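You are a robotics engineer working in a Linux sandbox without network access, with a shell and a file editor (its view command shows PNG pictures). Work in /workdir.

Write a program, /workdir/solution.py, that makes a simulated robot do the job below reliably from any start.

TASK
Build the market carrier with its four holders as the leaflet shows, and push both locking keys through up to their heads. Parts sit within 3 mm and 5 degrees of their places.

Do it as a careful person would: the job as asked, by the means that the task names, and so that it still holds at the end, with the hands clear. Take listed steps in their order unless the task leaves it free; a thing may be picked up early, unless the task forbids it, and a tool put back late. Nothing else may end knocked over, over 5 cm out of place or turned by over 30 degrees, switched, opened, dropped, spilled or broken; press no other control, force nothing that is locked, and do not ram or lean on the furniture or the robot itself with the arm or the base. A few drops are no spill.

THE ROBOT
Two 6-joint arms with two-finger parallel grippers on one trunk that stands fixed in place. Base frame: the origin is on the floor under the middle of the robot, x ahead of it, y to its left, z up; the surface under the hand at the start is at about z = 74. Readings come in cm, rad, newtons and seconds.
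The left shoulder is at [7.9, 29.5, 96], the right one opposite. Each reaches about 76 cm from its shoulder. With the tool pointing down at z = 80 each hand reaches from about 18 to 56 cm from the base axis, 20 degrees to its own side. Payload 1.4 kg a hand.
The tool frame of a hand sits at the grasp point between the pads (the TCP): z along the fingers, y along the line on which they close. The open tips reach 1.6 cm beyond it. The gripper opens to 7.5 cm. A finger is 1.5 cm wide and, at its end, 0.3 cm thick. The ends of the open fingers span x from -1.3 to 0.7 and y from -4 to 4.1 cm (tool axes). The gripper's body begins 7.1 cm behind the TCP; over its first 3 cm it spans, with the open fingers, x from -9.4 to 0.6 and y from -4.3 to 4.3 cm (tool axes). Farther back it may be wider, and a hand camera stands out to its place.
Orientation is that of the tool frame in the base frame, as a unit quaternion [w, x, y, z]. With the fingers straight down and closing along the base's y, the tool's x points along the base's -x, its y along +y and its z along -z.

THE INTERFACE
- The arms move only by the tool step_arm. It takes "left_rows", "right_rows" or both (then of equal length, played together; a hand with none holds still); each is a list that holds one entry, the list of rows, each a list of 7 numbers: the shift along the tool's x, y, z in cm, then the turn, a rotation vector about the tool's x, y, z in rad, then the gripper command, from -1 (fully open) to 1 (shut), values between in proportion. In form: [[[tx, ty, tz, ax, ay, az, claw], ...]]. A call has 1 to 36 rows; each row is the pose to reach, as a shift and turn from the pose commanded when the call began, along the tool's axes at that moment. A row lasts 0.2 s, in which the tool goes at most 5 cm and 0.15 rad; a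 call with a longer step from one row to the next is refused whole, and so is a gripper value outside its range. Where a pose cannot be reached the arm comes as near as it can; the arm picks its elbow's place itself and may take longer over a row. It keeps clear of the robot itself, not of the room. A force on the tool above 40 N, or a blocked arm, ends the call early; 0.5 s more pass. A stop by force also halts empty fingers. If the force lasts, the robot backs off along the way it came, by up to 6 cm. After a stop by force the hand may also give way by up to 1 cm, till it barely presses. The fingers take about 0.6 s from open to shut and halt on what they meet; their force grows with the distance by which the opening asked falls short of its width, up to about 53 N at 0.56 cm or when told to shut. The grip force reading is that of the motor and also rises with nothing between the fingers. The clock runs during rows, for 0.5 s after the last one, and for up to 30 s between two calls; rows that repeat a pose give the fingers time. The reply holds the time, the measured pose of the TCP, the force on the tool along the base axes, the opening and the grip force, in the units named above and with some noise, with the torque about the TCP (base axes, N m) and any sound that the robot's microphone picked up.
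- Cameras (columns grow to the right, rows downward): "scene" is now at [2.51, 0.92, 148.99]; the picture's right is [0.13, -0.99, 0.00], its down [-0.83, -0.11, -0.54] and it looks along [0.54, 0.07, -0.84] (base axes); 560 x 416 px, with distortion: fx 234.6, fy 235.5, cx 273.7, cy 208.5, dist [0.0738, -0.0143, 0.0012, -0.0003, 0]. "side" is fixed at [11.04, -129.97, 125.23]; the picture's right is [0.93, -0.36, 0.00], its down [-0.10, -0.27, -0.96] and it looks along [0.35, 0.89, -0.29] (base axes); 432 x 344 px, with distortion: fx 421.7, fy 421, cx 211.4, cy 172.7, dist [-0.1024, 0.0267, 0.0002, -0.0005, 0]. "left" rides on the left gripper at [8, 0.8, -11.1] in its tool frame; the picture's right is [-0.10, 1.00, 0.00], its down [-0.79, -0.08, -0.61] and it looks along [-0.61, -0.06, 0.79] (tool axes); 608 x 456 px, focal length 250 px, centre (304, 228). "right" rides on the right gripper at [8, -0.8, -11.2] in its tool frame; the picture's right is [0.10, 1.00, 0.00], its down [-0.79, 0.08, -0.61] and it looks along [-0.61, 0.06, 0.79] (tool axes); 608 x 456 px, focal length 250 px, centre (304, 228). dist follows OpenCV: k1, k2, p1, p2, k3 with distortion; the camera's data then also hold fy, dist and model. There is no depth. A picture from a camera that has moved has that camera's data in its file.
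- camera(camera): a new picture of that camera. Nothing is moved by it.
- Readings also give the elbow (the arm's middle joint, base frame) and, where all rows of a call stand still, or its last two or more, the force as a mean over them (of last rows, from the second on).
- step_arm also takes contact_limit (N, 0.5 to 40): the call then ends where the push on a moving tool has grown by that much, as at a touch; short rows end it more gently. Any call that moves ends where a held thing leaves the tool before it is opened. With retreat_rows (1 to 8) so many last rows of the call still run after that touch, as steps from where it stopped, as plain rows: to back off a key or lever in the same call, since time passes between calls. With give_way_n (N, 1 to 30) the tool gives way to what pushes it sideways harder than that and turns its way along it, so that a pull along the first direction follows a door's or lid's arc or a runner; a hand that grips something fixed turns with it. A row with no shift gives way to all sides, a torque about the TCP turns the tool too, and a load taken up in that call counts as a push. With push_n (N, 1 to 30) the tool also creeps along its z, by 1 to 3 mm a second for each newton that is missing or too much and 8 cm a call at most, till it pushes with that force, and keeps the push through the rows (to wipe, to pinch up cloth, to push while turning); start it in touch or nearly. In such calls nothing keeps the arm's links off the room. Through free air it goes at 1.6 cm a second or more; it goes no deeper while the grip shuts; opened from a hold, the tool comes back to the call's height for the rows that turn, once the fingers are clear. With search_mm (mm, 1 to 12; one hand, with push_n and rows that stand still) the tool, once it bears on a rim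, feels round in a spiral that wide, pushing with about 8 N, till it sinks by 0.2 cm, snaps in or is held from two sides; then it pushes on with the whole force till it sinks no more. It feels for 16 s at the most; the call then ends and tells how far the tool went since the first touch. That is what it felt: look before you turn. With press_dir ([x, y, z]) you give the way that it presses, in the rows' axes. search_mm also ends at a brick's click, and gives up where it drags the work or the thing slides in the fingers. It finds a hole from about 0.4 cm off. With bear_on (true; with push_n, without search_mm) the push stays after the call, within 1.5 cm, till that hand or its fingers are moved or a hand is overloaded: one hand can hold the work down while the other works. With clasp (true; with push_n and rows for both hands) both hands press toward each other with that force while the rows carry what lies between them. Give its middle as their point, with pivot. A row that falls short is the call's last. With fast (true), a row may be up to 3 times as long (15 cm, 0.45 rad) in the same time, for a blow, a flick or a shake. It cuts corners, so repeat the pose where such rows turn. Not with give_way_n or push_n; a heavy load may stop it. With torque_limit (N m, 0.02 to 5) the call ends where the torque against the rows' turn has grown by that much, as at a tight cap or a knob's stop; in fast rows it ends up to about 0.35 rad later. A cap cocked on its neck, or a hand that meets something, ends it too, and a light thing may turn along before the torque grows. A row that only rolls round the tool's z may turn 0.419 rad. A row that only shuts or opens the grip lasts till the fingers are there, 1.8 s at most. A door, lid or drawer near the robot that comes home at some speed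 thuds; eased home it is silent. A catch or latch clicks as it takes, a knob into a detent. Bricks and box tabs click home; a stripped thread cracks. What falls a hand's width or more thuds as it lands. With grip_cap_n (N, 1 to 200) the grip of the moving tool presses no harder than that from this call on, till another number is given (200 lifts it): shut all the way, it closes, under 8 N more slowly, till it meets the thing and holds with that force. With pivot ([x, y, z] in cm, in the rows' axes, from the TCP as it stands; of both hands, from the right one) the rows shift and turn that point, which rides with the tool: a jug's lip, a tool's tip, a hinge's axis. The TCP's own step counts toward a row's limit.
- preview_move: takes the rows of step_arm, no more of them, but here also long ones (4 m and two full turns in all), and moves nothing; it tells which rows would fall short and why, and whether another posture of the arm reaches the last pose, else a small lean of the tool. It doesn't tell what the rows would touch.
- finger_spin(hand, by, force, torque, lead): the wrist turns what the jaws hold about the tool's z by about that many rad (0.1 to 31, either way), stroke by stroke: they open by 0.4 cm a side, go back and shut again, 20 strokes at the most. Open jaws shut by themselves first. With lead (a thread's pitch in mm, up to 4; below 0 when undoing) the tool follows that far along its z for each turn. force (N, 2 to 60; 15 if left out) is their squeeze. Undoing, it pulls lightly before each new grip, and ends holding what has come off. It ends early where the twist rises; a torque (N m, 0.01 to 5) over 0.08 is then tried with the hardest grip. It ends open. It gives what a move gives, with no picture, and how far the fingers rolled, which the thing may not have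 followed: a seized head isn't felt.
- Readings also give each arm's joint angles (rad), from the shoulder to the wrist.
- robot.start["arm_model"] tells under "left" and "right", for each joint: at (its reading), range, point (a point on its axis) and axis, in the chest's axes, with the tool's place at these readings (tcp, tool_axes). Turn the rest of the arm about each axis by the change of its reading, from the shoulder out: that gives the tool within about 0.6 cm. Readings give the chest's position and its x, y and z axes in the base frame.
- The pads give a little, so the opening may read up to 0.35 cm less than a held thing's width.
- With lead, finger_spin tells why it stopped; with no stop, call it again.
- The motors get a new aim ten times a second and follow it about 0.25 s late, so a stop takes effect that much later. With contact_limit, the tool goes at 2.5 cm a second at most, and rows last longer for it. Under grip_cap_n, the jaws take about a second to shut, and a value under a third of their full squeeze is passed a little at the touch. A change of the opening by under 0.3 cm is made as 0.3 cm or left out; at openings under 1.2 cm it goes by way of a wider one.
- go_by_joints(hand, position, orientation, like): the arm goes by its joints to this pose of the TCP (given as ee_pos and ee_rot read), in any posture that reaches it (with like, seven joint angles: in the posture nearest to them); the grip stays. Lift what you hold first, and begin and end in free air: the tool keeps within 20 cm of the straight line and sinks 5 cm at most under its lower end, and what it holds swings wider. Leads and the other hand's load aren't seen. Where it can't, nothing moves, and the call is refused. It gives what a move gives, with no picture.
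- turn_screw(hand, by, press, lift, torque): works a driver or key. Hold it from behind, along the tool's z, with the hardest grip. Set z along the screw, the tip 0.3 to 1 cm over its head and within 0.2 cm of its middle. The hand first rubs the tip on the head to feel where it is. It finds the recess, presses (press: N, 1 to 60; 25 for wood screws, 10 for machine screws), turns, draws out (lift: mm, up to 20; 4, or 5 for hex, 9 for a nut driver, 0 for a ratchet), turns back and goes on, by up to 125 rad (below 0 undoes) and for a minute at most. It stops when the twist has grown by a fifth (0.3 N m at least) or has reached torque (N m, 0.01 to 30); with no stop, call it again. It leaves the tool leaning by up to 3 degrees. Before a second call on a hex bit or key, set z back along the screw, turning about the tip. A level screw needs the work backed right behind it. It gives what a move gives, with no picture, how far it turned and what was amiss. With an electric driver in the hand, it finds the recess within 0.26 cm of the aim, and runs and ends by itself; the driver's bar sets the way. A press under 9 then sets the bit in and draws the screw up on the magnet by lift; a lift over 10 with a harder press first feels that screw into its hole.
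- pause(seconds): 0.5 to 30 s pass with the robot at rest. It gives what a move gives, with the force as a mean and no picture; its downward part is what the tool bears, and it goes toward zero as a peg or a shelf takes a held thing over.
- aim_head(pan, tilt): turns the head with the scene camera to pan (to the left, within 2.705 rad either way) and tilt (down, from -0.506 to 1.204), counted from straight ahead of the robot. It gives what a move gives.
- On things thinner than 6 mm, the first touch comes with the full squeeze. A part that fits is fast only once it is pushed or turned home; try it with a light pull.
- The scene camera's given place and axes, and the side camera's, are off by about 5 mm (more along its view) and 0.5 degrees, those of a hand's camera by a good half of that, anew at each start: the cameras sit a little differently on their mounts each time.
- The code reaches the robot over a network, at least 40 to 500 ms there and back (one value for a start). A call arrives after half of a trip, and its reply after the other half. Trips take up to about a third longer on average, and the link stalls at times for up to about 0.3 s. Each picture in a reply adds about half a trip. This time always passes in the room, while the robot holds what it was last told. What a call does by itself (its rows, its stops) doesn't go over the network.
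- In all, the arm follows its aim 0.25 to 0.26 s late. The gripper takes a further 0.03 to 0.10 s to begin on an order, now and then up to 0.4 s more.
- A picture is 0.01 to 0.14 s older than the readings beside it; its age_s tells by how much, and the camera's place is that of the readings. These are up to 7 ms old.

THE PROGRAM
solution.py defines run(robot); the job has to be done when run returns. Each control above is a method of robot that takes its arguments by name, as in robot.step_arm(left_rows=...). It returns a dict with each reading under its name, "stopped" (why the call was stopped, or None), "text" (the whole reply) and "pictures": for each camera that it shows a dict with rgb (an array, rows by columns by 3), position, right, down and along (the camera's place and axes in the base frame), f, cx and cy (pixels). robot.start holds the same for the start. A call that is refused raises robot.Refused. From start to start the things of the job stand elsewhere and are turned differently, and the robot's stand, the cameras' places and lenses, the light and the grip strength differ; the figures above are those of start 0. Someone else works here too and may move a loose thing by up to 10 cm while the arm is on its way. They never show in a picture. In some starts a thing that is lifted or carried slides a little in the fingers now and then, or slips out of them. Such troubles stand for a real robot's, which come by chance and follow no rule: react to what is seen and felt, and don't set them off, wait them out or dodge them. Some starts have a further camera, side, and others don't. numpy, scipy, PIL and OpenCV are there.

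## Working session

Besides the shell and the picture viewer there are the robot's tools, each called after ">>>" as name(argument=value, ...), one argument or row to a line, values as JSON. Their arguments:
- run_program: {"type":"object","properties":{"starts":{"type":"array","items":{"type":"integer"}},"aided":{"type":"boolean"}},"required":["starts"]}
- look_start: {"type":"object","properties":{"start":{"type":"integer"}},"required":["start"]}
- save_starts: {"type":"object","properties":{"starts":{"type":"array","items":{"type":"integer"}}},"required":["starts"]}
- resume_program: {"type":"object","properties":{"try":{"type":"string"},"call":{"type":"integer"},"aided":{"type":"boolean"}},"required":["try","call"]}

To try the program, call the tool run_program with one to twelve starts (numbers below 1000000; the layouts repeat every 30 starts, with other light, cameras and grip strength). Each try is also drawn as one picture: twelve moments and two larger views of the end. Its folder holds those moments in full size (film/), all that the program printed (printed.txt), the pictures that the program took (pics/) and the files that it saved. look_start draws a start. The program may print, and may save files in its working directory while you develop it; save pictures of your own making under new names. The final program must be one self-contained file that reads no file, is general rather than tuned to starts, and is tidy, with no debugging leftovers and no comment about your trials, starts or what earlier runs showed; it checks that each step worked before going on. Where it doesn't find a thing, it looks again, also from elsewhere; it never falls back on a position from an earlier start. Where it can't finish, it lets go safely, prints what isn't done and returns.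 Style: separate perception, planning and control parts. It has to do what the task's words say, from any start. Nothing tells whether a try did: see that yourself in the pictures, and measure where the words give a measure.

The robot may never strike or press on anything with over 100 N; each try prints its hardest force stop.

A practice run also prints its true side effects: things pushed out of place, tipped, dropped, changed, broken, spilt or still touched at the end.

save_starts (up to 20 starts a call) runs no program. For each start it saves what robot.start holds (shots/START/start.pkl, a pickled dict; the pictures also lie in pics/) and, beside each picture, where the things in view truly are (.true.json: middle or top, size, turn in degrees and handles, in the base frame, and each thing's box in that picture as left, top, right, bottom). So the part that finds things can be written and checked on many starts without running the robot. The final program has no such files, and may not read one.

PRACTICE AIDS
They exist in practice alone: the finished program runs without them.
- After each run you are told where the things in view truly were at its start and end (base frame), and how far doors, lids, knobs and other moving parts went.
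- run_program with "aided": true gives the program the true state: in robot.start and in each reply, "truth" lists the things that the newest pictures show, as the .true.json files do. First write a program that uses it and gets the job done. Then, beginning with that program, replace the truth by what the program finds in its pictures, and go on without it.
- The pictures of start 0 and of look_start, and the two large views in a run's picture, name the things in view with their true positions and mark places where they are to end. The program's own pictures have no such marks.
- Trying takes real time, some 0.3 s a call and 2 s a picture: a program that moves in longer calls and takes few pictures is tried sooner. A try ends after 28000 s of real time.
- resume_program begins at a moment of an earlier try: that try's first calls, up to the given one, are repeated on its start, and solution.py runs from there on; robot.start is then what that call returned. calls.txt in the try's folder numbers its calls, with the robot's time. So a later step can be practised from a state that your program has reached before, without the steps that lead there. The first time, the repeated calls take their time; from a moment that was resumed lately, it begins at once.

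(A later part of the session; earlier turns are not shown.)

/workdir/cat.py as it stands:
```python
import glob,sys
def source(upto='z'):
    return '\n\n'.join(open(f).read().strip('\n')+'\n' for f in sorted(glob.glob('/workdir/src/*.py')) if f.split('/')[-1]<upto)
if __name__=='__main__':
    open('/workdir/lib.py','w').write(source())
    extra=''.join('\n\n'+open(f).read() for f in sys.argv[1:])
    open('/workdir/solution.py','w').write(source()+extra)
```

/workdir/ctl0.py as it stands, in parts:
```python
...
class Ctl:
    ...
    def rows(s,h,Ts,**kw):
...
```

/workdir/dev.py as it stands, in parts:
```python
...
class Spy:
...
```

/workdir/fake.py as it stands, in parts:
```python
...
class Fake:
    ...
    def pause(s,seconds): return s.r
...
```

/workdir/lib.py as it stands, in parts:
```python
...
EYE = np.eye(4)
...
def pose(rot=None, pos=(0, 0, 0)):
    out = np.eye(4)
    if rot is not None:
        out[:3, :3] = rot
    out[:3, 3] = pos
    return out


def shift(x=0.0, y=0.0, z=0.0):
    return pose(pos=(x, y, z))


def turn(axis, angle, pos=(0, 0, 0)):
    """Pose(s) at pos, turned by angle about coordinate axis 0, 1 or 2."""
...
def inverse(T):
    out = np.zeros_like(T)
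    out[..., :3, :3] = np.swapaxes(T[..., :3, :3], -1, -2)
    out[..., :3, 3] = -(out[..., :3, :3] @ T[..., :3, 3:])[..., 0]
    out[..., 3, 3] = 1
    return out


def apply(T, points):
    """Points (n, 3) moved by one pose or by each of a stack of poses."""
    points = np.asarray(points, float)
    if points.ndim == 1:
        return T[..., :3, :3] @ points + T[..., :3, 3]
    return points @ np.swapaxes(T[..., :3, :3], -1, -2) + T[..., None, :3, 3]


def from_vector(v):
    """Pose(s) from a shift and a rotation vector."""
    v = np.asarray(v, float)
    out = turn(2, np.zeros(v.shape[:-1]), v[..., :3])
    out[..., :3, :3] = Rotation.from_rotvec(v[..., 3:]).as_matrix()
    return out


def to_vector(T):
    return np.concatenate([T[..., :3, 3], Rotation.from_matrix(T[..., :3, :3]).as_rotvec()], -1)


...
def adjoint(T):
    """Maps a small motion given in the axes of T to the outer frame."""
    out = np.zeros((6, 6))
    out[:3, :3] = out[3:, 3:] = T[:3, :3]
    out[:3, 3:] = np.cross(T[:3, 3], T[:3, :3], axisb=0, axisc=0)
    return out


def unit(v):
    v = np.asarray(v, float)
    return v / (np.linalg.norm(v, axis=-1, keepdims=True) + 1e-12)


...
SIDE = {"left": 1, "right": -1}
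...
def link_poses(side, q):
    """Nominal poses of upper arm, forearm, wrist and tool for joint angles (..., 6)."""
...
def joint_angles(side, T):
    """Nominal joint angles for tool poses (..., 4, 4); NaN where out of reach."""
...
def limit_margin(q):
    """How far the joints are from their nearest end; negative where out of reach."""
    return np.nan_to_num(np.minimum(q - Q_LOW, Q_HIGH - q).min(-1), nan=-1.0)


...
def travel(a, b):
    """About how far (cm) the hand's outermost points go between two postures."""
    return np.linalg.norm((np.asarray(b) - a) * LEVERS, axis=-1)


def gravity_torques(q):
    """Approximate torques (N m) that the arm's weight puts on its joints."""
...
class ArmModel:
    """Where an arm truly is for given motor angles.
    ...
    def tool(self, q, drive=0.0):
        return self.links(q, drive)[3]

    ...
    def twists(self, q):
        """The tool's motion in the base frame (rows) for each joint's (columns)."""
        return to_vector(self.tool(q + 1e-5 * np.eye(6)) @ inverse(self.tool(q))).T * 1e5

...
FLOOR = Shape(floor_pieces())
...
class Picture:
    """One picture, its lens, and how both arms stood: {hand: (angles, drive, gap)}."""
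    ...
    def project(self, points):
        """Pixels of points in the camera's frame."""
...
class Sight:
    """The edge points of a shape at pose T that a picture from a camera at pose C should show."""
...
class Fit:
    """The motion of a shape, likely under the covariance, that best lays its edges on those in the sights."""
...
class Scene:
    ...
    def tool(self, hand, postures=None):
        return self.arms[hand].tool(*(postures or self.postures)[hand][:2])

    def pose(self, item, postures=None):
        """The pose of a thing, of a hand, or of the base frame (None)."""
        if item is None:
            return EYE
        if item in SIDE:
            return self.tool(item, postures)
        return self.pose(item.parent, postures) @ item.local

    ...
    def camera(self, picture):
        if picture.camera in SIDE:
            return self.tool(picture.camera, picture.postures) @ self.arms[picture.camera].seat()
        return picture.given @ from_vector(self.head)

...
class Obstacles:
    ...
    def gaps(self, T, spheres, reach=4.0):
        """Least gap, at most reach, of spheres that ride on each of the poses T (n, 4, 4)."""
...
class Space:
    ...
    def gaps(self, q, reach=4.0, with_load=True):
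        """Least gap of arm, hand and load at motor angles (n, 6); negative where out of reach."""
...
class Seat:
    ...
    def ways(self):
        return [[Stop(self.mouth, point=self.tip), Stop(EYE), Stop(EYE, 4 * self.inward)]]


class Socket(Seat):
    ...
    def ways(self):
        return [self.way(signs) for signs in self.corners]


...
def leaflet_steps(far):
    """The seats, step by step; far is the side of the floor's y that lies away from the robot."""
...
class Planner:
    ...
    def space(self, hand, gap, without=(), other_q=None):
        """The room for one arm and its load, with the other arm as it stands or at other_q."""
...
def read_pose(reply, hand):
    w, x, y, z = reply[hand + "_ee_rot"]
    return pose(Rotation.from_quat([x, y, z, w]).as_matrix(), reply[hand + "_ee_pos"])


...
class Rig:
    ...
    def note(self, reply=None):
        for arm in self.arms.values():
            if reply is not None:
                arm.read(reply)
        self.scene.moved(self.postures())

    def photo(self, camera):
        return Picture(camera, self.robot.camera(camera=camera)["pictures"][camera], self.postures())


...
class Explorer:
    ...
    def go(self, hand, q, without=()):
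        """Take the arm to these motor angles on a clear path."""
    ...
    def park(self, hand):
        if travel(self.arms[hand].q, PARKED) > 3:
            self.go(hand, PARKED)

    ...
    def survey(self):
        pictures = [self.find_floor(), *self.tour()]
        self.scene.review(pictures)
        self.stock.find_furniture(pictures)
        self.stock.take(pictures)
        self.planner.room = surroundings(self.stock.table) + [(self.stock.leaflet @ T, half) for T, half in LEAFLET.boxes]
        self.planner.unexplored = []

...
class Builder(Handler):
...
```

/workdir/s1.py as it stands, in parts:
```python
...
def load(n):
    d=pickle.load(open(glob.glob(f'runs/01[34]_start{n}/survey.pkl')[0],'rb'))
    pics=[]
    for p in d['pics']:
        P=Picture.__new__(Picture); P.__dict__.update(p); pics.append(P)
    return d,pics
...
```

View /workdir/v/a.jpg

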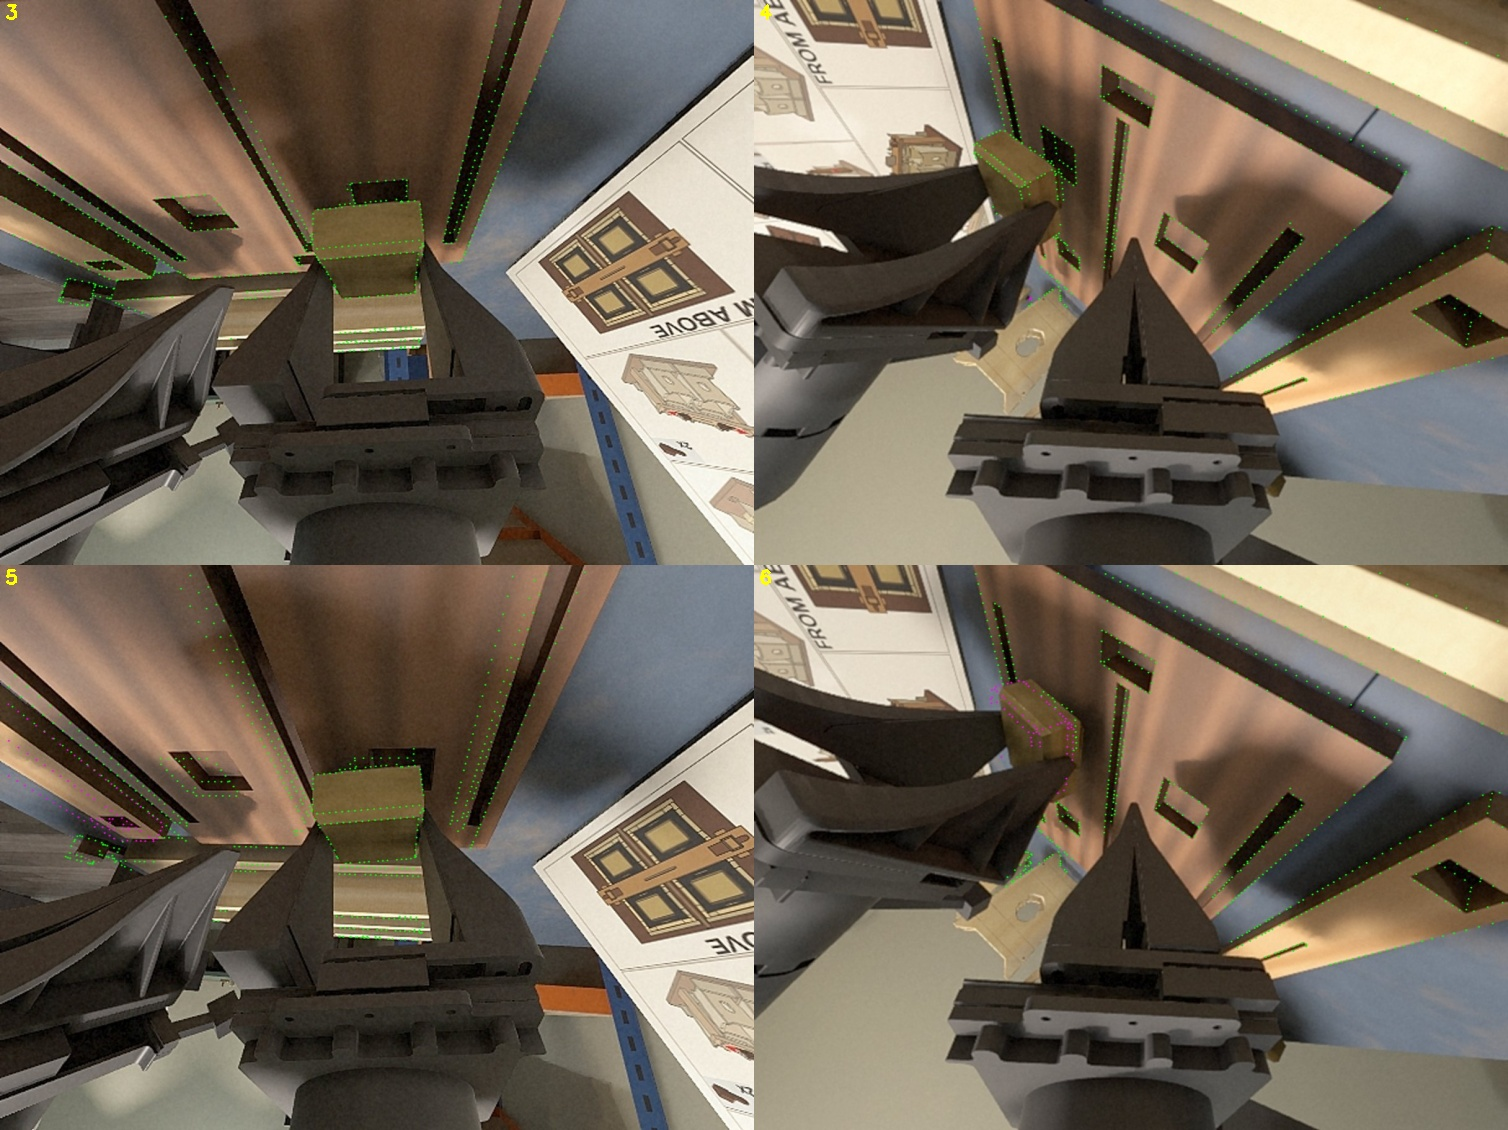

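```bash
cd /workdir && python3 -c "
import pickle,numpy as np
np.set_printoptions(suppress=True,linewidth=200,precision=3)
for r in pickle.load(open('runs/020_start12/log.pkl','rb')):
    if r[0]>=44: print(r[0],r[1][0],r[3],((r[2]-r[3])*1e3).round(),r[4],r[5],r[6])
"
```

```text
45 l [ 0.542  0.952  1.142  0.695  1.162 -0.975] [ 6. 18.  0.  3. 10. 12.] [1. 1. 1. 1. 1. 1.] [-2.9  1.7  0.1] 4.3
46 r [ 0.822  0.499  2.199 -0.305  1.743 -1.028] [  4.  18. -15.  12.   8.  10.] [ 1.  1. -1.  1.  1.  1.] [-2.1 -3.3  1.7] 0.0
49 l [ 0.556  1.152  0.774  0.982  1.193 -0.967] [  6.  21. -13.  13.  11.   8.] [ 1.  1. -1.  1.  1.  1.] [-6.2  4.3 -0.2] 4.3
52 l [ 0.592  1.156  0.716  1.032  1.281 -0.936] [ 0. 17. -2.  1. 16. 11.] [ 1.  1. -1.  1.  1.  1.] [-7.8  4.  -0.7] 4.3
53 l [ 0.591  1.169  0.689  1.053  1.304 -0.929] [  2.  25. -11.   5.  12.  10.] [ 1.  1. -1.  1.  1.  1.] [-9.2  5.7 -0.5] 4.3
54 l [ 0.59   1.18   0.671  1.059  1.303 -0.925] [  2.  33. -26.  18. -15.   5.] [ 1.  1. -1.  1. -1.  1.] [-3.3  2.3  0.7] 4.3
55 l [ 0.588  1.196  0.64   1.082  1.301 -0.917] [  5.  17.   5.  -5. -13.   8.] [ 1.  1. -1.  1. -1.  1.] [-8.4  6.4  0. ] 4.3
56 l [ 0.59   1.189  0.658  1.069  1.302 -0.922] [  3.  25. -13.   8.  14. -11.] [ 1.  1. -1.  1.  1. -1.] [ 2.  -1.1  2.2] 4.3
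59 l [ 0.589  1.192  0.659  1.071  1.311 -0.907] [  4.  21. -25.   6.   5.   9.] [ 1.  1. -1.  1.  1.  1.] [-7.6  4.7 -0.4] 4.3
60 l [ 0.587  1.193  0.616  1.079  1.297 -0.92 ] [  6.  21.  -4.   5. -13.  -8.] [ 1.  1. -1.  1. -1. -1.] [-2.3  2.   0.3] 4.3
61 l [ 0.586  1.203  0.616  1.102  1.294 -0.922] [  7.  19.  -3.   1. -10.  -9.] [ 1.  1. -1.  1. -1. -1.] [-7.9  5.6 -0.8] 4.3
62 l [ 0.587  1.204  0.613  1.102  1.294 -0.921] [  5.  18.  -0. -22. -10. -10.] [ 1.  1. -1. -1. -1. -1.] [-6.9  5.3 -1. ] 4.3
63 l [ 0.589  1.204  0.613  1.085  1.301 -0.922] [ 4. 18. -0. -9. 10. -9.] [ 1.  1. -1. -1.  1. -1.] [-0.9  0.5  0.6] 4.3
66 l [ 0.589  1.204  0.614  1.104  1.294 -0.926] [  4.  17.  -1.   9. -10.  -6.] [ 1.  1. -1.  1. -1. -1.] [-0.5  1.3 -0.2] 4.3
67 l [ 0.59   1.198  0.627  1.079  1.302 -0.923] [  3.  24. -15.   4.   8.  -8.] [ 1.  1. -1. -1.  1. -1.] [ 1.5 -1.8  0.3] 4.3
68 l [ 0.589  1.206  0.612  1.092  1.304 -0.91 ] [ 4. 16.  0.  9.  5.  4.] [ 1.  1. -1.  1.  1.  1.] [-1.9  1.9  0.2] 4.3
69 l [ 0.588  1.2    0.624  1.093  1.297 -0.923] [  5.  22. -12.  15. -12.  -9.] [ 1.  1. -1.  1. -1. -1.] [-4.5  2.2  0.3] 4.3
70 l [ 0.588  1.201  0.622  1.095  1.296 -0.934] [  4.  21. -10.  13. -14.  -5.] [ 1.  1. -1.  1. -1. -1.] [-4.   2.  -0.4] 4.3
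```

```bash
cd /workdir && ls runs/020_start12/pics | tail -24; for f in runs/020_start12/pics/0{47,50,57}*left.json; do cat $f | tr -d ' \n' | cut -c1-400; echo; done; sed -n 1,60p src/d0_vision.py
```

```text
046_right.json
046_right.png
048_right.json
048_right.png
053_left.json
053_left.png
059_left.json
059_left.png
065_left.json
065_left.png
066_right.json
066_right.png
068_left.json
068_left.png
069_right.json
069_right.png
076_left.json
076_left.png
077_right.json
077_right.png
083_left.json
083_left.png
084_right.json
084_right.png



# ======================================================================================
# Perception: pictures and the fit of a shape's edges to them
# ======================================================================================

class Picture:
    """One picture, its lens, and how both arms stood: {hand: (angles, drive, gap)}."""

    BINS = 8

    def __init__(self, camera, data, postures):
        self.camera, self.postures = camera, postures
        self.rgb = np.asarray(data["rgb"])
        self.size = self.rgb.shape[1::-1]
        self.focal = float(data["f"]), float(data.get("fy", data["f"]))
        self.centre = float(data["cx"]) - 0.5, float(data["cy"]) - 0.5
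        self.lens = [float(k) for k in data.get("dist", [0] * 5)]
        left, _, right = np.linalg.svd(np.c_[data["right"], data["down"], data["along"]])
        self.pose = self.given = pose(left @ right, data["position"])

    def project(self, points):
        """Pixels of points in the camera's frame."""
        scale = 1 / np.maximum(points[..., 2], 0.5)
        x, y = points[..., 0] * scale, points[..., 1] * scale
        if any(self.lens):
            k1, k2, p1, p2, _ = self.lens
            r2 = np.minimum(x * x + y * y, 3.0)
            gain = 1 + k1 * r2 + k2 * r2 * r2 + 2 * p1 * y + 2 * p2 * x
            x, y = x * gain + p2 * r2, y * gain + p1 * r2
        return np.stack([x * self.focal[0] + self.centre[0], y * self.focal[1] + self.centre[1]], -1)

    def rays(self, pixels):
        """Points at depth 1 that show at these pixels."""
        matrix = np.array([[self.focal[0], 0, self.centre[0]], [0, self.focal[1], self.centre[1]], [0, 0, 1]])
        flat = cv2.undistortPoints(np.asarray(pixels, float).reshape(-1, 1, 2), matrix, np.array(self.lens))[:, 0]
        return np.c_[flat, np.ones(len(flat))]

    def within(self, pixels, border=4):
        x, y = pixels[..., 0], pixels[..., 1]
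        return (x >= border) & (y >= border) & (x < self.size[0] - border) & (y < self.size[1] - border)

    def cells(self, pixels):
        """Rows and columns nearest to the pixels."""
        return tuple(np.clip((pixels[..., k] + 0.5).astype(np.int32), 0, self.size[k] - 1) for k in (1, 0))

    def colour(self):
        return self.rgb.astype(np.float32)

    def warmth(self):
        """Above about 0.1 on wood, and below about 0.04 on the table; glare counts as wood."""
        soft = cv2.GaussianBlur(self.colour, (0, 0), 1.0)
        warmth = (soft[..., 0] - soft[..., 2]) / (soft[..., 0] + soft[..., 2] + 10)
        return np.where(soft[..., 0] > 200, np.maximum(warmth, 0.1), warmth)

    def edge_distances(self):
        """For each direction of an edge's normal, every pixel's distance from such an edge."""
        level = np.log(cv2.GaussianBlur(self.colour, (0, 0), 0.9) + 14)
        gx, gy = (cv2.Sobel(level, cv2.CV_32F, *axes, scale=0.125) for axes in ((1, 0), (0, 1)))cat: 'runs/020_start12/pics/047*left.json': No such file or directory
cat: 'runs/020_start12/pics/050*left.json': No such file or directory
cat: 'runs/020_start12/pics/057*left.json': No such file or directory
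```

```bash
cd /workdir && cat > t.py <<'EOF'
from lib import *
import json,pickle
np.set_printoptions(suppress=True,linewidth=200,precision=3)
d=json.load(open('start0/pics/000_left.json'))
def cam(d):
    l,_,r=np.linalg.svd(np.c_[d['right'],d['down'],d['along']]); return pose(l@r,d['position'])
L={r[0]:r for r in pickle.load(open('runs/020_start12/log.pkl','rb'))}
c=cam(json.load(open('runs/020_start12/pics/065_left.json')))
seat=inverse(link_poses(1,L[45][3])[3])@c
for n in (65,68,76,83):
    d=json.load(open('runs/020_start12/pics/%03d_left.json'%n)); print(n,joint_angles(1,cam(d)@inverse(seat)),d.get('age_s'))
EOF
python3 t.py; sed -n 60,216p src/d0_vision.py
```

```text
65 [ 0.542  0.952  1.142  0.695  1.162 -0.975] 0.052
68 [ 0.556  1.156  0.765  0.99   1.193 -0.97 ] 0.039
76 [ 0.59   1.194  0.653  1.076  1.3   -0.927] 0.049
83 [ 0.588  1.205  0.608  1.089  1.299 -0.927] 0.046
        gx, gy = (cv2.Sobel(level, cv2.CV_32F, *axes, scale=0.125) for axes in ((1, 0), (0, 1)))
        xx, xy, yy = (gx * gx).sum(2), (gx * gy).sum(2), (gy * gy).sum(2)
        strength, angle = np.sqrt(xx + yy), 0.5 * np.arctan2(2 * xy, xx - yy)
        columns, rows = np.meshgrid(*map(np.arange, self.size))
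        ridge = strength > 0.055
        for way in (-1, 1):
            ridge &= strength >= cv2.remap(strength, np.float32(columns + way * np.cos(angle)),
                                           np.float32(rows + way * np.sin(angle)), cv2.INTER_LINEAR)
        maps = [cv2.distanceTransform(np.uint8(~ridge | (np.abs(wrap(angle - k * np.pi / self.BINS, np.pi)) > 0.36)),
                                      cv2.DIST_L2, 3) for k in range(self.BINS)]
        return np.uint8(np.minimum(np.array(maps) * 8, 255))

    def nearness(self, pixels, tangents, blur):
        """From 0 to 1: how near each pixel is to an edge that runs along its tangent."""
        bins = np.round(np.arctan2(tangents[..., 0], -tangents[..., 1]) * self.BINS / np.pi).astype(int) % self.BINS
        table = np.exp(-0.5 * (np.arange(256) / 8 / blur) ** 2)
        return table[self.edge_distances[(bins, *self.cells(pixels))]]

    def edge_offsets(self, pixels, normals, reach):
        """How far along its normal from each pixel an edge lies, and how clear (0 to 1) that is."""
        steps = np.arange(-reach - 1.5, reach + 1.6, 0.5)
        line = pixels[:, None] + steps[:, None] * normals[:, None]
        tangents = normals[:, None, ::-1] * (1, -1)
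        profile = np.mean([cv2.remap(self.colour, np.float32(line + side * tangents), None, cv2.INTER_CUBIC,
                                     borderMode=cv2.BORDER_REPLICATE) for side in (-1.5, -0.5, 0.5, 1.5)], 0)
        slope = np.linalg.norm(profile[:, 2:] - profile[:, :-2], axis=2)
        contrast = (slope / (profile[:, 1:-1].mean(2) + 15))[:, 1:-1]
        before, here, after, steps = slope[:, :-2], slope[:, 1:-1], slope[:, 2:], steps[2:-2]
        merit = ((here > before) & (here >= after)) * np.minimum(contrast, 0.25) * np.exp(-1.4 * (steps / reach) ** 2)
        best = np.arange(len(pixels)), merit.argmax(1)
        bend = np.minimum(before[best] - 2 * here[best] + after[best], -1e-6)
        offsets = steps[best[1]] + np.clip(0.25 * (before[best] - after[best]) / bend, -0.5, 0.5)
        return offsets, (merit[best] > 0) * np.clip((contrast[best] - 0.045) / 0.08, 0, 1)


def hidden(eye, points, screens):
    """Which points the screens, each (solid, pose, margin), hide from the eye."""
    out = np.zeros(len(points), bool)
    for solid, T, margin in screens:
        if out.all():
            break
        back = inverse(T)
        out[~out] = np.isfinite(solid.entry(apply(back, eye), apply(back, points[~out]), margin))
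    return out


class Sight:
    """The edge points of a shape at pose T that a picture from a camera at pose C should show."""

    SPACING = 5.0

    def __init__(self, picture, C, shape, T, screens):
        self.picture, self.relative = picture, inverse(C) @ T
        self.points, self.directions = shape.edges, shape.directions
        pixels, tangents = self.traced(EYE)
        deep = apply(self.relative, self.points)[:, 2]
        chosen = np.flatnonzero(picture.within(pixels) & (deep > 2)
                                & (np.linalg.norm(tangents, axis=1) > 0.25 * picture.focal[0] / np.maximum(deep, 3)))
        if len(chosen):
            chosen = chosen[~hidden(C[:3, 3], apply(T, self.points[chosen]), screens + [(shape, T, -0.01)])]
        lean = np.round(np.arctan2(tangents[chosen, 1], tangents[chosen, 0]) * 4 / np.pi) % 4
        cells = np.floor(pixels[chosen] / self.SPACING) @ (4, 4000) + lean
        chosen = chosen[np.unique(cells, return_index=True)[1]]
        self.points, self.directions = self.points[chosen], self.directions[chosen]
        self.inner = shape.inner[~hidden(C[:3, 3], apply(T, shape.inner), screens)] if len(chosen) else shape.inner[:0]

    def __len__(self):
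        return len(self.points)

    def traced(self, motion, every=1):
        """Pixels and their tangents after one motion of the shape, or each of many."""
        T = self.relative @ motion
        points = self.points[::every]
        pixels = self.picture.project(apply(T, points))
        return pixels, (self.picture.project(apply(T, points + 0.1 * self.directions[::every])) - pixels) * 10

    def scales(self):
        """Pixels to a centimetre at each point."""
        return self.picture.focal[0] / np.maximum(apply(self.relative, self.points)[:, 2], 2)

    def flow(self, motion):
        """How the pixels (n, 2, 6) move with a small further motion of the shape."""
        nudged = self.picture.project(apply(self.relative @ motion @ from_vector(1e-4 * np.eye(7, 6)), self.points))
        return np.moveaxis(nudged[:6] - nudged[6], 0, -1) * 1e4

    def likeness(self, motions, blur, every):
        pixels, tangents = self.traced(motions, every)
        return ((self.picture.nearness(pixels, tangents, blur) - 0.3) * self.picture.within(pixels)).sum(1)

    def measure(self, motion, reach):
        """Rows, offsets and weights of the equations that tie a further motion to the picture's edges."""
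        pixels, tangents = self.traced(motion)
        normals = unit(tangents[:, ::-1] * (1, -1))
        offsets, weights = self.picture.edge_offsets(pixels, normals, reach)
        return np.einsum("ni,nij->nj", normals, self.flow(motion)), offsets, weights * self.picture.within(pixels)

    def bare(self, motion):
        """For the points inside the shape: whether the picture shows the table there instead."""
        points = apply(self.relative @ motion, self.inner)
        pixels = self.picture.project(points[points[:, 2] > 3])
        return self.picture.warmth[self.picture.cells(pixels[self.picture.within(pixels)])] < 0.04


class Fit:
    """The motion of a shape, likely under the covariance, that best lays its edges on those in the sights."""

    PIXEL_NOISE, SHAPE_NOISE = 0.7, 0.05

    def __init__(self, sights, covariance, rng):
        self.sights, self.prior = sights, np.linalg.inv(covariance)
        self.count = sum(map(len, sights))
        fits = [self.refined(start) for start in self.starts(np.linalg.cholesky(covariance), rng)]
        _, self.motion, self.information, self.hits = max(fits, key=lambda fit: fit[0])
        self.surprise = self.motion @ self.prior @ self.motion
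        self.share = self.hits / self.count
        bare = np.concatenate([s.bare(from_vector(self.motion)) for s in sights])
        self.bare = bare.sum() / (len(bare) + 2)

    def starts(self, root, rng):
        """A few motions worth refining, from a random search that narrows down."""
        flow = np.vstack([s.flow(EYE).reshape(-1, 6) for s in self.sights]) @ root
        _, spreads, modes = np.linalg.svd(flow / np.sqrt(self.count), full_matrices=False)
        if spreads[0] < 0.9:
            return [np.zeros(6)]
        every, basis, free = self.count // 90 + 1, modes @ root.T, spreads > 0.4

        def best(draws, blur, count):
            merit = sum(s.likeness(from_vector(draws @ basis), blur, every) for s in self.sights)
            ranked = draws[np.argsort((draws ** 2).sum(1) * 0.4 - merit)[:300]]
            kept = []
            while len(ranked) and len(kept) < count:
                kept.append(ranked[0])
                ranked = ranked[np.linalg.norm((ranked - ranked[0]) * spreads, axis=1) > 1.3 * blur]
            return np.array(kept)

        count = int(np.clip(8 * np.prod(np.maximum(1, 0.9 * spreads)), 60, 9000))
        draws = np.vstack([np.zeros(6), 1.25 * free * rng.normal(size=(count, 6))])
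        draws = best(draws, 3.5 if count > 2000 else 2.2, 3 + count // 600)
        for step, blur in ((2.5, 2.2), (1.3, 1.5), (0.7, 1.2))[0 if count > 500 else 1:]:
            moves = free * np.minimum(0.6, step / (spreads + 1e-9)) * rng.normal(size=(len(draws), 50, 6))
            draws = best(np.vstack([draws, (draws[:, None] + moves).reshape(-1, 6)]), blur, max(2, len(draws) // 2))
        return draws[:3] @ basis

    def refined(self, motion):
        variances = self.PIXEL_NOISE ** 2 + np.concatenate([self.SHAPE_NOISE * s.scales() for s in self.sights]) ** 2
        for reach in (3.0, 2.0, 1.5):
            T = from_vector(motion)
            rows, offsets, clear = map(np.concatenate, zip(*[s.measure(T, reach) for s in self.sights]))
            step = np.zeros(6)
            for width in (0.45 * reach, 0.35 * reach, 0.3 * reach):
                misses = offsets - rows @ step
                weighted = rows.T * clear / (1 + (misses / width) ** 2) / variances
                information = weighted @ rows
                step = np.linalg.solve(information + self.prior, weighted @ offsets - self.prior @ motion)
            motion = to_vector(T @ from_vector(step))
        hits = clear @ np.exp(-0.5 * ((offsets - rows @ step) / 0.7) ** 2)
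        return hits - 0.4 * motion @ self.prior @ motion, motion, information, hits
```

```bash
cd /workdir && cat > t.py <<'EOF'
from lib import *
import json,pickle
np.set_printoptions(suppress=True,linewidth=200,precision=3)
L={r[0]:r for r in pickle.load(open('runs/020_start12/log.pkl','rb'))}
m=ArmModel('left',EYE); q=L[49][3]; T=m.tool(q); print(T)
point=T[:3,3]+(0,0,-3); rows=np.array([1,1,.4,3,3,3])[:,None]*(adjoint(shift(*-point))@m.twists(q)); print(rows)
print(rows@(L[52][2]-L[49][2]))
s=leaflet_steps(-1)[0][0]
for w in s.ways(): print([to_vector(k.pose).round(2) for k in w[:1]],w[0].point)
EOF
python3 t.py
```

```text
[[-0.006  1.    -0.012 50.71 ]
 [ 0.905 -0.    -0.426 -1.02 ]
 [-0.426 -0.013 -0.904 79.69 ]
 [ 0.     0.     0.     1.   ]]
[[-31.02  -16.405 -25.52  -23.052  10.953  -5.679]
 [-44.71   10.186  15.846  14.314  16.426   0.035]
 [ -0.    -20.938 -11.29   -1.268  -1.077   0.023]
 [  0.      1.583   1.583   1.583   2.48    0.035]
 [  0.      2.549   2.549   2.549  -1.54    1.279]
 [ -3.     -0.     -0.     -0.      0.694   2.713]]
[ 0.197 -0.068  0.387  0.217 -0.124  0.062]
[array([ 0.38,  0.39,  1.71,  0.1 , -0.1 ,  0.01])] [-1.5 -1.5  0. ]
[array([ 0.38, -0.39,  1.71, -0.1 , -0.1 , -0.01])] [-1.5  1.5  0. ]
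[array([-0.38,  0.39,  1.71,  0.1 ,  0.1 , -0.01])] [ 1.5 -1.5  0. ]
[array([-0.38, -0.39,  1.71, -0.1 ,  0.1 ,  0.01])] [1.5 1.5 0. ]
```

```bash
cd /workdir && cat > t.py <<'EOF'
from lib import *
import json,pickle
from PIL import Image
np.set_printoptions(suppress=True,linewidth=200,precision=2)
F=turn(2,-np.pi/2,(46,5.8,74)); rng=np.random.default_rng(0)
seat=None; E=EYE
for n in (65,68,76,83):
    f='runs/020_start12/pics/%03d_left'%n; d=json.load(open(f+'.json')); d['rgb']=np.array(Image.open(f+'.png').convert('RGB'))
    p=Picture('left',d,None); C=p.given@E
    for it,s in enumerate((1.0,0.4,0.1) if n==65 else (.4,.2,.1)):
        si=Sight(p,C,FLOOR,F,[]); k=p.project(apply(si.relative,si.points))[:,1]<230; si.points,si.directions=si.points[k],si.directions[k]
        A=adjoint(inverse(F)@C)*np.array([.8,.8,.8,.04,.04,.04])*s
        fit=Fit([si],A@A.T,rng); C=F@inverse(from_vector(fit.motion))@inverse(F)@C
    E=inverse(p.given)@C
    print(n,int(fit.hits),fit.count,(C[:3,3]-p.given[:3,3]).round(2),np.degrees(to_vector(C@inverse(p.given))[3:]))
EOF
python3 t.py
```

```text
65 358 413 [ 0.98  1.72 -0.2 ] [0.6  5.16 0.43]
68 341 421 [ 0.1   1.04 -0.08] [ 0.79  5.38 -0.04]
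76 342 420 [-0.07  0.87  0.02] [ 0.88  5.37 -0.11]
83 350 427 [-0.27  0.78 -0.08] [ 0.92  5.49 -0.31]
```

```bash
cd /workdir && ls runs; python3 - <<'EOF'
import pickle
d=pickle.load(open('shots/12/start.pkl','rb')) if __import__('os').path.exists('shots/12/start.pkl') else None
import os; print(os.listdir('shots'))
if d is None: d=pickle.load(open('shots/'+os.listdir('shots')[0]+'/start.pkl','rb'))
import pprint; pprint.pprint(d['arm_model']['left'],width=200,compact=True)
EOF
for n in 065 068 076 083; do python3 -c "
import json;d=json.load(open('runs/020_start12/pics/${n}_left.json'));print(d['position'],d['along'])"; done
```

```text
003_start3
004_start3
005_start2
006_start2
007_start2
008_start2
009_start2
010_start2
011_start2
012_start2
013_start2
014_start0
014_start12
014_start14
014_start20
014_start26
014_start3
014_start9
015_start12
016_start12
017_start12
018_start12
019_start12
020_start12
['3', '23', '8', '5', '17', '26', '21', '9', '2', '25', '13', '6', '14', '19', '29', '24', '41', '7', '0', '22', '20', '15', '12', '16', '4', '40', '1', '28']
{'at': [-0.74316, 0.08447, 0.0, 1.82369, 1.25035, 1.57743, -0.73496],
 'axis': [[0.0, 0.0, -1.0], [-0.6766, 0.7364, 0.0], [0.0, 0.0, 0.0], [-0.6766, 0.7364, 0.0], [-0.6766, 0.7364, 0.0], [0.7363, 0.6765, -0.017], [0.017, 0.0067, 0.9998]],
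 'point': [[6.0, 30.0, -4.09], [7.47, 31.35, 0.0], [7.47, 31.35, 0.0], [9.12, 32.86, 26.31], [27.6, 49.84, 23.86], [30.42, 52.43, 16.39], [27.45, 49.74, 12.93]],
 'range': [[-2.58309, 3.01942], [-1.53589, 2.05949], [0.0, 0.0], [0.03491, 3.05433], [-1.53589, 1.53589], [0.03491, 3.10669], [-2.05949, 2.05949]],
 'slides': [False, False, False, False, False, False, False],
 'tcp': [22.83, 49.61, -0.1],
 'tool_axes': [[-0.9998, -0.0081, 0.017], [-0.0082, 0.9999, -0.0066], [-0.017, -0.0067, -0.9998]]}
[50.49, 12.13, 86.42] [-0.0251, -0.9251, -0.379]
[51.38, 11.08, 86.43] [-0.0634, -0.8877, -0.4561]
[50.79, 10.25, 88.25] [-0.0235, -0.8425, -0.5382]
[51.21, 10.07, 88.72] [-0.0132, -0.849, -0.5281]
```

```bash
cd /workdir && cat > b1.py <<'EOF'
from lib import *
import json,pickle,glob,sys
from PIL import Image
np.set_printoptions(suppress=True,linewidth=200,precision=2)
F=turn(2,-np.pi/2,(46,5.8,74)); rng=np.random.default_rng(0)
st=pickle.load(open('shots/12/start.pkl','rb'))
out=[]
for hand in SIDE:
  seat=inverse(read_pose(st,hand))@Picture(hand,st['pictures'][hand],None).given; E=EYE
  for run in ('014','015','020'):
   for f in sorted(glob.glob(f'runs/{run}_start12/pics/*{hand}.json'))[1:]:
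    d=json.load(open(f)); d['rgb']=np.array(Image.open(f[:-5]+'.png').convert('RGB'))
    p=Picture(hand,d,None); C=p.given@E; q=joint_angles(SIDE[hand],p.given@inverse(seat)); ok=False
    for it,s in enumerate((1.0,0.4,0.1)):
        si=Sight(p,C,FLOOR,F,[]); k=p.project(apply(si.relative,si.points))[:,1]<230; si.points,si.directions=si.points[k],si.directions[k]
        if len(si)<120: break
        A=adjoint(inverse(F)@C)*np.array([.8,.8,.8,.04,.04,.04])*s
        fit=Fit([si],A@A.T,rng); C=F@inverse(from_vector(fit.motion))@inverse(F)@C
    else: ok=fit.share>.62
    if not ok: continue
    E=inverse(p.given)@C; out.append((hand,run,f[-14:],q,C,fit.information,seat))
    print(hand,run,f[-14:-5],q,int(fit.hits),fit.count,(C[:3,3]-p.given[:3,3]).round(2),np.degrees(to_vector(C@inverse(p.given))[3:]))
pickle.dump(out,open('v/b12.pkl','wb'))
EOF
python3 b1.py
```

```text
left 014 /011_left [ 0.51 -0.32  2.12  0.54  1.36 -1.68] 433 477 [ 1.22  0.93 -1.19] [ 0.69  5.11 -0.56]
left 014 /014_left [ 0.54 -0.32  2.07  0.6   1.49  1.51] 451 498 [ 0.7   1.22 -0.41] [ 1.25  4.99 -0.29]
left 014 /017_left [ 0.76  0.14  1.46  1.14  1.88 -1.08] 368 416 [ 1.17  0.24 -0.07] [2.35 4.59 0.36]
left 014 /022_left [ 0.68  0.14  1.62  1.14  2.39 -0.26] 166 180 [1.41 1.4  0.72] [0.4  5.14 0.04]
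left 015 /011_left [ 0.51 -0.32  2.12  0.53  1.36 -1.68] 452 493 [ 1.32  0.81 -1.02] [ 0.91  5.33 -0.54]
left 015 /014_left [ 0.54 -0.31  2.06  0.6   1.49  1.51] 442 489 [ 0.76  1.23 -0.35] [ 1.22  5.08 -0.32]
left 015 /017_left [ 0.76  0.15  1.46  1.13  1.89 -1.08] 373 410 [ 1.04  0.77 -0.33] [1.68 4.33 0.27]
left 015 /022_left [ 0.67  0.14  1.61  1.14  2.39 -0.27] 174 191 [1.39 1.46 0.7 ] [0.32 5.19 0.11]
left 015 /063_left [ 0.54  0.94  1.14  0.69  1.16 -0.97] 370 402 [ 0.88  1.43 -0.21] [0.7  5.12 0.07]
left 015 /073_left [ 0.55  1.17  0.72  1.02  1.21 -0.97] 348 422 [-0.09  0.91 -0.04] [ 0.79  5.52 -0.02]
left 015 /082_left [ 0.56  1.18  0.71  1.02  1.22 -0.98] 357 422 [-0.14  0.88 -0.05] [ 0.83  5.46 -0.11]
left 015 /091_left [ 0.56  1.19  0.7   1.03  1.22 -0.97] 335 405 [-0.11  0.93 -0.07] [ 0.85  5.48 -0.13]
left 015 /100_left [ 0.55  1.2   0.68  1.05  1.23 -0.97] 324 388 [-0.2   0.82 -0.04] [ 0.86  5.5  -0.16]
left 015 /104_left [ 0.53  0.99  1.17  0.61  1.14 -0.99] 282 338 [ 0.79  1.34 -0.42] [0.6  5.46 0.09]
left 015 /109_left [ 0.5   0.91  1.2   0.68  1.13 -1.02] 389 448 [ 0.77  1.38 -0.43] [0.49 5.38 0.16]
left 015 /123_left [ 0.51  1.    1.02  1.04  1.6  -1.08] 330 407 [1.16 1.29 0.07] [0.29 4.75 0.92]
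left 015 /133_left [ 0.57  0.98  1.16  0.88  1.78 -1.03] 259 329 [ 1.4   1.34 -0.19] [0.42 5.09 0.88]
left 015 /142_left [ 0.57  0.97  1.16  0.88  1.78 -1.03] 260 340 [ 1.37  1.32 -0.19] [0.58 5.06 0.87]
left 015 /150_left [ 0.57  0.96  1.18  0.86  1.78 -1.04] 262 332 [ 1.44  1.47 -0.29] [-0.01  5.33  0.89]
left 015 /159_left [ 0.57  0.96  1.19  0.85  1.79 -1.04] 251 326 [ 1.43  1.39 -0.18] [0.68 5.1  0.89]
left 015 /164_left [ 0.51  1.07  1.02  0.98  1.63 -1.08] 255 316 [1.11 1.08 0.03] [0.06 4.88 0.7 ]
left 015 /168_left [ 0.51  1.03  0.97  1.08  1.64 -1.08] 320 399 [ 1.09  1.33 -0.24] [-0.04  5.02  0.95]
left 015 /171_left [ 0.22 -0.    2.66  0.4   1.6   1.23] 104 158 [-1.71 -0.6  -0.37] [-2.23 -3.95 -0.13]
left 015 /191_left [1.   0.92 1.2  0.44 2.23 0.84] 228 331 [-0.38  2.34 -0.69] [ 2.64  1.99 -1.49]
left 020 /011_left [ 0.51 -0.31  2.12  0.54  1.36 -1.68] 448 484 [ 1.19  0.83 -1.07] [ 0.89  5.12 -0.51]
left 020 /014_left [ 0.54 -0.31  2.07  0.6   1.49  1.51] 445 494 [ 0.69  1.35 -0.43] [ 1.09  4.97 -0.37]
left 020 /017_left [ 0.76  0.15  1.46  1.13  1.89 -1.08] 366 405 [ 1.02  0.69 -0.29] [1.8  4.32 0.3 ]
left 020 /022_left [-0.06  0.05  1.53  1.08  1.39  0.46] 218 229 [0.11 0.51 0.53] [-2.25  4.45 -0.08]
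left 020 /065_left [ 0.54  0.95  1.15  0.69  1.17 -0.97] 260 394 [ 0.35 -0.19 -0.19] [0.59 2.32 0.34]
left 020 /068_left [ 0.56  1.15  0.77  0.98  1.2  -0.96] 341 421 [ 0.1   1.04 -0.08] [ 0.79  5.38 -0.05]
left 020 /076_left [ 0.59  1.19  0.66  1.07  1.31 -0.92] 344 420 [-0.07  0.86  0.02] [ 0.89  5.37 -0.12]
left 020 /083_left [ 0.59  1.2   0.62  1.08  1.3  -0.92] 351 428 [-0.27  0.78 -0.08] [ 0.89  5.49 -0.3 ]
right 014 031_right [ 0.87  0.24  1.52  0.7   1.66 -1.51] 448 498 [-0.02 -0.36 -0.77] [ 1.05  2.99 -1.83]
right 014 034_right [0.87 0.04 1.7  0.68 1.56 1.39] 357 434 [ 0.58 -0.18  0.41] [ 0.13  3.14 -2.09]
right 014 037_right [ 0.8   0.26  1.34  1.15  1.73 -1.39] 380 430 [-0.38 -0.47 -0.67] [ 1.47  2.   -2.81]
right 014 039_right [ 0.79  0.07  1.46  1.39  1.85 -1.84] 380 407 [-0.39 -0.45 -0.58] [ 1.51  1.58 -2.8 ]
right 015 031_right [ 0.87  0.25  1.51  0.7   1.65 -1.51] 449 499 [-0.02 -0.37 -0.78] [ 1.05  3.02 -1.8 ]
right 015 034_right [0.88 0.04 1.7  0.67 1.57 1.4 ] 365 445 [ 0.57 -0.15  0.44] [ 0.09  3.14 -2.1 ]
right 015 037_right [ 0.8   0.27  1.33  1.14  1.74 -1.39] 391 435 [-0.36 -0.47 -0.65] [ 1.45  2.01 -2.79]
right 015 039_right [ 0.78  0.07  1.46  1.39  1.86 -1.84] 365 391 [-0.39 -0.43 -0.55] [ 1.52  1.58 -2.82]
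right 015 224_right [0.46 0.27 2.23 0.14 1.81 0.35] 257 340 [0.06 0.17 0.1 ] [ 1.83  0.81 -2.79]
right 015 238_right [0.44 0.32 2.15 0.19 1.8  0.32] 247 349 [-0.1   0.34  0.04] [ 1.74  0.83 -2.67]
right 015 283_right [ 0.65  0.9   1.1   0.82  1.2  -0.93] 352 551 [-0.98 -0.79 -0.04] [ 0.15  1.08 -3.21]
right 015 300_right [ 0.65  0.9   1.11  0.81  1.2  -0.92] 335 537 [-0.64 -0.41 -0.34] [ 0.05  2.61 -2.84]
right 015 341_right [ 0.65  0.88  1.12  0.8   1.2  -0.92] 352 543 [-0.98 -0.72 -0.06] [ 0.13  1.07 -3.01]
right 020 032_right [ 0.64 -0.05  1.86  0.54  1.36 -1.59] 431 490 [-0.34 -0.4  -0.57] [ 1.17  3.16 -1.71]
right 020 035_right [ 1.04 -0.13  1.9   0.64  1.8   1.58] 341 417 [ 0.42 -0.1   0.33] [ 0.17  2.83 -2.03]
right 020 038_right [ 0.76  0.06  1.56  0.98  1.56 -1.34] 380 419 [-0.61 -0.13 -0.5 ] [ 1.13  2.28 -2.21]
right 020 066_right [ 0.82  0.5   2.2  -0.3   1.75 -1.03] 313 414 [-0.22 -0.51 -0.65] [ 1.55  2.19 -1.61]
right 020 069_right [ 0.82  0.5   2.2  -0.3   1.75 -1.03] 294 414 [-0.22 -0.51 -0.65] [ 1.55  2.18 -1.6 ]
right 020 077_right [ 0.82  0.5   2.2  -0.3   1.75 -1.03] 292 415 [-0.24 -0.5  -0.66] [ 1.52  2.12 -1.61]
right 020 084_right [ 0.82  0.5   2.2  -0.3   1.75 -1.03] 300 412 [-0.24 -0.5  -0.67] [ 1.56  2.12 -1.63]
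```

```bash
cd /workdir && cat > b2.py <<'EOF'
from lib import *
import pickle
from scipy.optimize import least_squares
np.set_printoptions(suppress=True,linewidth=200,precision=2)
F=turn(2,-np.pi/2,(46,5.8,74))
D=[r for r in pickle.load(open('v/b12.pkl','rb')) if r[0]=='left' and (r[1],r[2][1:4]) not in (('015','171'),('015','191'),('020','065'))]
q0=np.array([r[3] for r in D]); C=np.array([r[4] for r in D]); seat=D[0][6]
W=[np.linalg.cholesky(np.linalg.inv(np.linalg.inv(r[5])+np.diag([.05,.05,.05,.002,.002,.002])**2)).T for r in D]
def fk(x):
    q=q0+x[6:12]+x[12:18]*gravity_torques(q0)+x[48:54]*(q0-q0.mean(0)); e=from_vector(x[24:48].reshape(4,6)); side=1
    b=shift(6,30,90)
    up=b@from_vector(x[:6])@inverse(b)@turn(2,-q[:,0],(6,30,96))@e[3]@turn(1,q[:,1],(2,0,0))@e[0]
    fo=up@turn(1,q[:,2],(0,0,26.4))@e[1]; wr=fo@turn(1,q[:,3],(-6,0,24.5))@e[2]
    return wr@turn(0,-(q[:,4]-np.pi/2),(0,0,7.4))@turn(2,-q[:,5])@shift(4.4,0,16.65)@seat@from_vector(x[18:24])
S=ArmModel.SPREAD; base=np.r_[S[:18],S[24:30],np.full(30,1e-7)]
def err(x): return to_vector(inverse(F)@fk(x)@inverse(C)@F)
def solve(sp):
    r=least_squares(lambda u:np.r_[np.concatenate([w@e for w,e in zip(W,err(u*sp))]),u],np.zeros(len(sp)),loss='soft_l1',f_scale=2); return r.cost,r.x*sp
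c,x=solve(base); print('base',c,x[:24]*100)
for r,e in zip(D,to_vector(inverse(C)@fk(x))): print(r[1],r[2][1:4],e[:3],np.degrees(e[3:]))
for i in range(24,54):
    sp=base.copy(); sp[i]=1.0 if i<48 and i%6<3 else .06; c2,x=solve(sp)
    if c-c2>3: print(i,['upper','fore','wrist','base','gain'][(i-24)//6],i%6,round(c-c2,1),x[i].round(3))
EOF
python3 b2.py
```

```text
base 555.7760716166798 [156.44  72.52 -16.61  -0.3    0.5    0.02  -0.46   0.55  -2.05   8.86  -3.13   0.82  -0.    -0.02   0.08   0.5    1.87   0.    40.06  -0.41   5.72  -0.12  -0.16  -0.27]
014 011 [0.22 0.02 0.06] [-0.1  -0.26 -0.29]
014 014 [0.02 0.2  0.08] [ 0.43 -0.11 -0.24]
014 017 [-0.05 -0.95 -0.41] [-1.08 -0.   -0.2 ]
014 022 [ 0.02  0.01 -0.04] [0.1  0.25 0.07]
015 011 [ 0.01 -0.01  0.07] [-0.13 -0.03 -0.07]
015 014 [0.08 0.15 0.06] [ 0.36 -0.16 -0.26]
015 017 [ 0.34 -0.49 -0.29] [-0.55 -0.48 -0.3 ]
015 022 [ 0.    0.08 -0.03] [0.06 0.27 0.16]
015 063 [-0.11  0.04  0.2 ] [ 0.01 -0.05 -0.21]
015 073 [ 0.8  -0.21 -0.39] [-0.02  0.48  0.05]
015 082 [ 0.85 -0.24 -0.43] [-0.06  0.53 -0.05]
015 091 [ 0.83 -0.19 -0.39] [-0.09  0.56 -0.04]
015 100 [ 0.9  -0.25 -0.49] [-0.11  0.62 -0.05]
015 104 [-0.03  0.19  0.08] [0.1  0.03 0.1 ]
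015 109 [-0.01  0.21  0.14] [ 0.05 -0.04  0.02]
015 123 [-0.04 -0.01  0.27] [-0.07 -0.42 -0.1 ]
015 133 [-0.06  0.22  0.05] [-0.04 -0.14  0.21]
015 142 [-0.03  0.19  0.05] [-0.2  -0.15  0.18]
015 150 [-0.06  0.38  0.05] [ 0.41 -0.05  0.39]
015 159 [-0.06  0.25  0.1 ] [-0.28 -0.11  0.23]
015 164 [ 0.02 -0.14  0.11] [ 0.19 -0.19 -0.19]
015 168 [0.06 0.2  0.02] [ 0.31 -0.24  0.09]
020 011 [ 0.11 -0.09  0.05] [-0.25 -0.09 -0.24]
020 014 [-0.07  0.1   0.05] [ 0.31 -0.02 -0.16]
020 017 [ 0.31 -0.58 -0.3 ] [-0.67 -0.43 -0.31]
020 022 [0.33 0.29 0.32] [ 0.26  0.12 -0.1 ]
020 068 [ 0.62 -0.12 -0.28] [-0.02  0.42 -0.08]
020 076 [ 0.87 -0.31 -0.42] [-0.01  0.53 -0.15]
020 083 [ 1.05 -0.3  -0.55] [-0.    0.71 -0.13]
25 upper 1 6.6 0.422
26 upper 2 11.1 -0.421
27 upper 3 118.1 0.024
30 fore 0 4.3 -0.826
31 fore 1 6.6 0.422
33 fore 3 70.3 -0.024
35 fore 5 24.7 -0.019
37 wrist 1 6.6 0.422
39 wrist 3 4.6 -0.045
41 wrist 5 15.9 0.012
43 base 1 6.6 0.422
50 gain 2 3.1 -0.005
52 gain 4 49.2 -0.188
```

```bash
cd /workdir && cat > m4.py <<'EOF'
def run(robot):
    x=Builder(Spy(robot)); x.survey(); rng=np.random.default_rng(0); out=[]
    F=x.scene.pose(x.floor); target=F[:3,3]+(0,0,1.8)
    for hand in SIDE:
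        model=x.scene.arms[hand]; count=60000
        sides=unit(np.array([0,0,1.])+0.55*rng.normal(size=(count,3))); dist=rng.uniform(20,27,count)
        rays=unit(rng.uniform((-0.3,-0.5,1),(0.3,-0.3,1),(count,3))); aiming=unit(rays-sides)*np.pi
        cams=from_vector(np.c_[target+sides*dist[:,None],aiming])@from_vector(np.c_[0*rays,rays*rng.uniform(-np.pi,np.pi,(count,1))])
        q=model.solve(cams@inverse(model.seat())); q=q[(limit_margin(q)>0.03)&(sides[:,2]>.55)][:4000]
        q=q[x.planner.space(hand,0).gaps(q)>3.2]
        wants=[(2,v) for v in (2.3,1.9,1.6,1.4,1.25,1.1,1.0,0.9,0.8,0.7,0.6,0.5,0.95,1.5)]+[(4,v) for v in (0.2,0.45,0.7,2.4,2.7,2.95)]
        for j,v in wants:
            cost=np.abs(q[:,j]-v)*30+travel(q,x.arms[hand].q)/40+(np.maximum(1.3-q[:,2],0)*10 if j==4 else np.abs(q[:,4]-1.57))
            g=q[cost.argmin()]
            if abs(g[j]-v)>.15: continue
            try: x.go(hand,g)
            except Trouble as e: print(e); continue
            rep=x.rig.robot.pause(seconds=0.5); x.rig.note(rep); p=x.rig.photo(hand); a=x.arms[hand]
            out.append(dict(hand=hand,q=a.q,drive=a.drive,joints=rep[hand+'_joint angles'],C=x.scene.camera(p),rgb=p.rgb,seat=model.nominal_seat,screens=[(None,T,m) for s,T,m in []],post=p.postures))
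        x.park(hand)
    pickle.dump(dict(out=out,poses=[x.scene.pose(t) if t.known else None for t in x.scene.things],errors={h:x.scene.arms[h].errors for h in SIDE},lens={h:{k:v for k,v in robot.start['pictures'][h].items() if k!='rgb'} for h in SIDE},truth=robot.start['truth']),open('stretch.pkl','wb'))
    print(len(out),{h:x.scene.arms[h].errors[:12].round(2) for h in SIDE})
EOF
python3 cat.py dev.py m4.py && python3 -c "import solution" && echo ok
```

```text
ok
```

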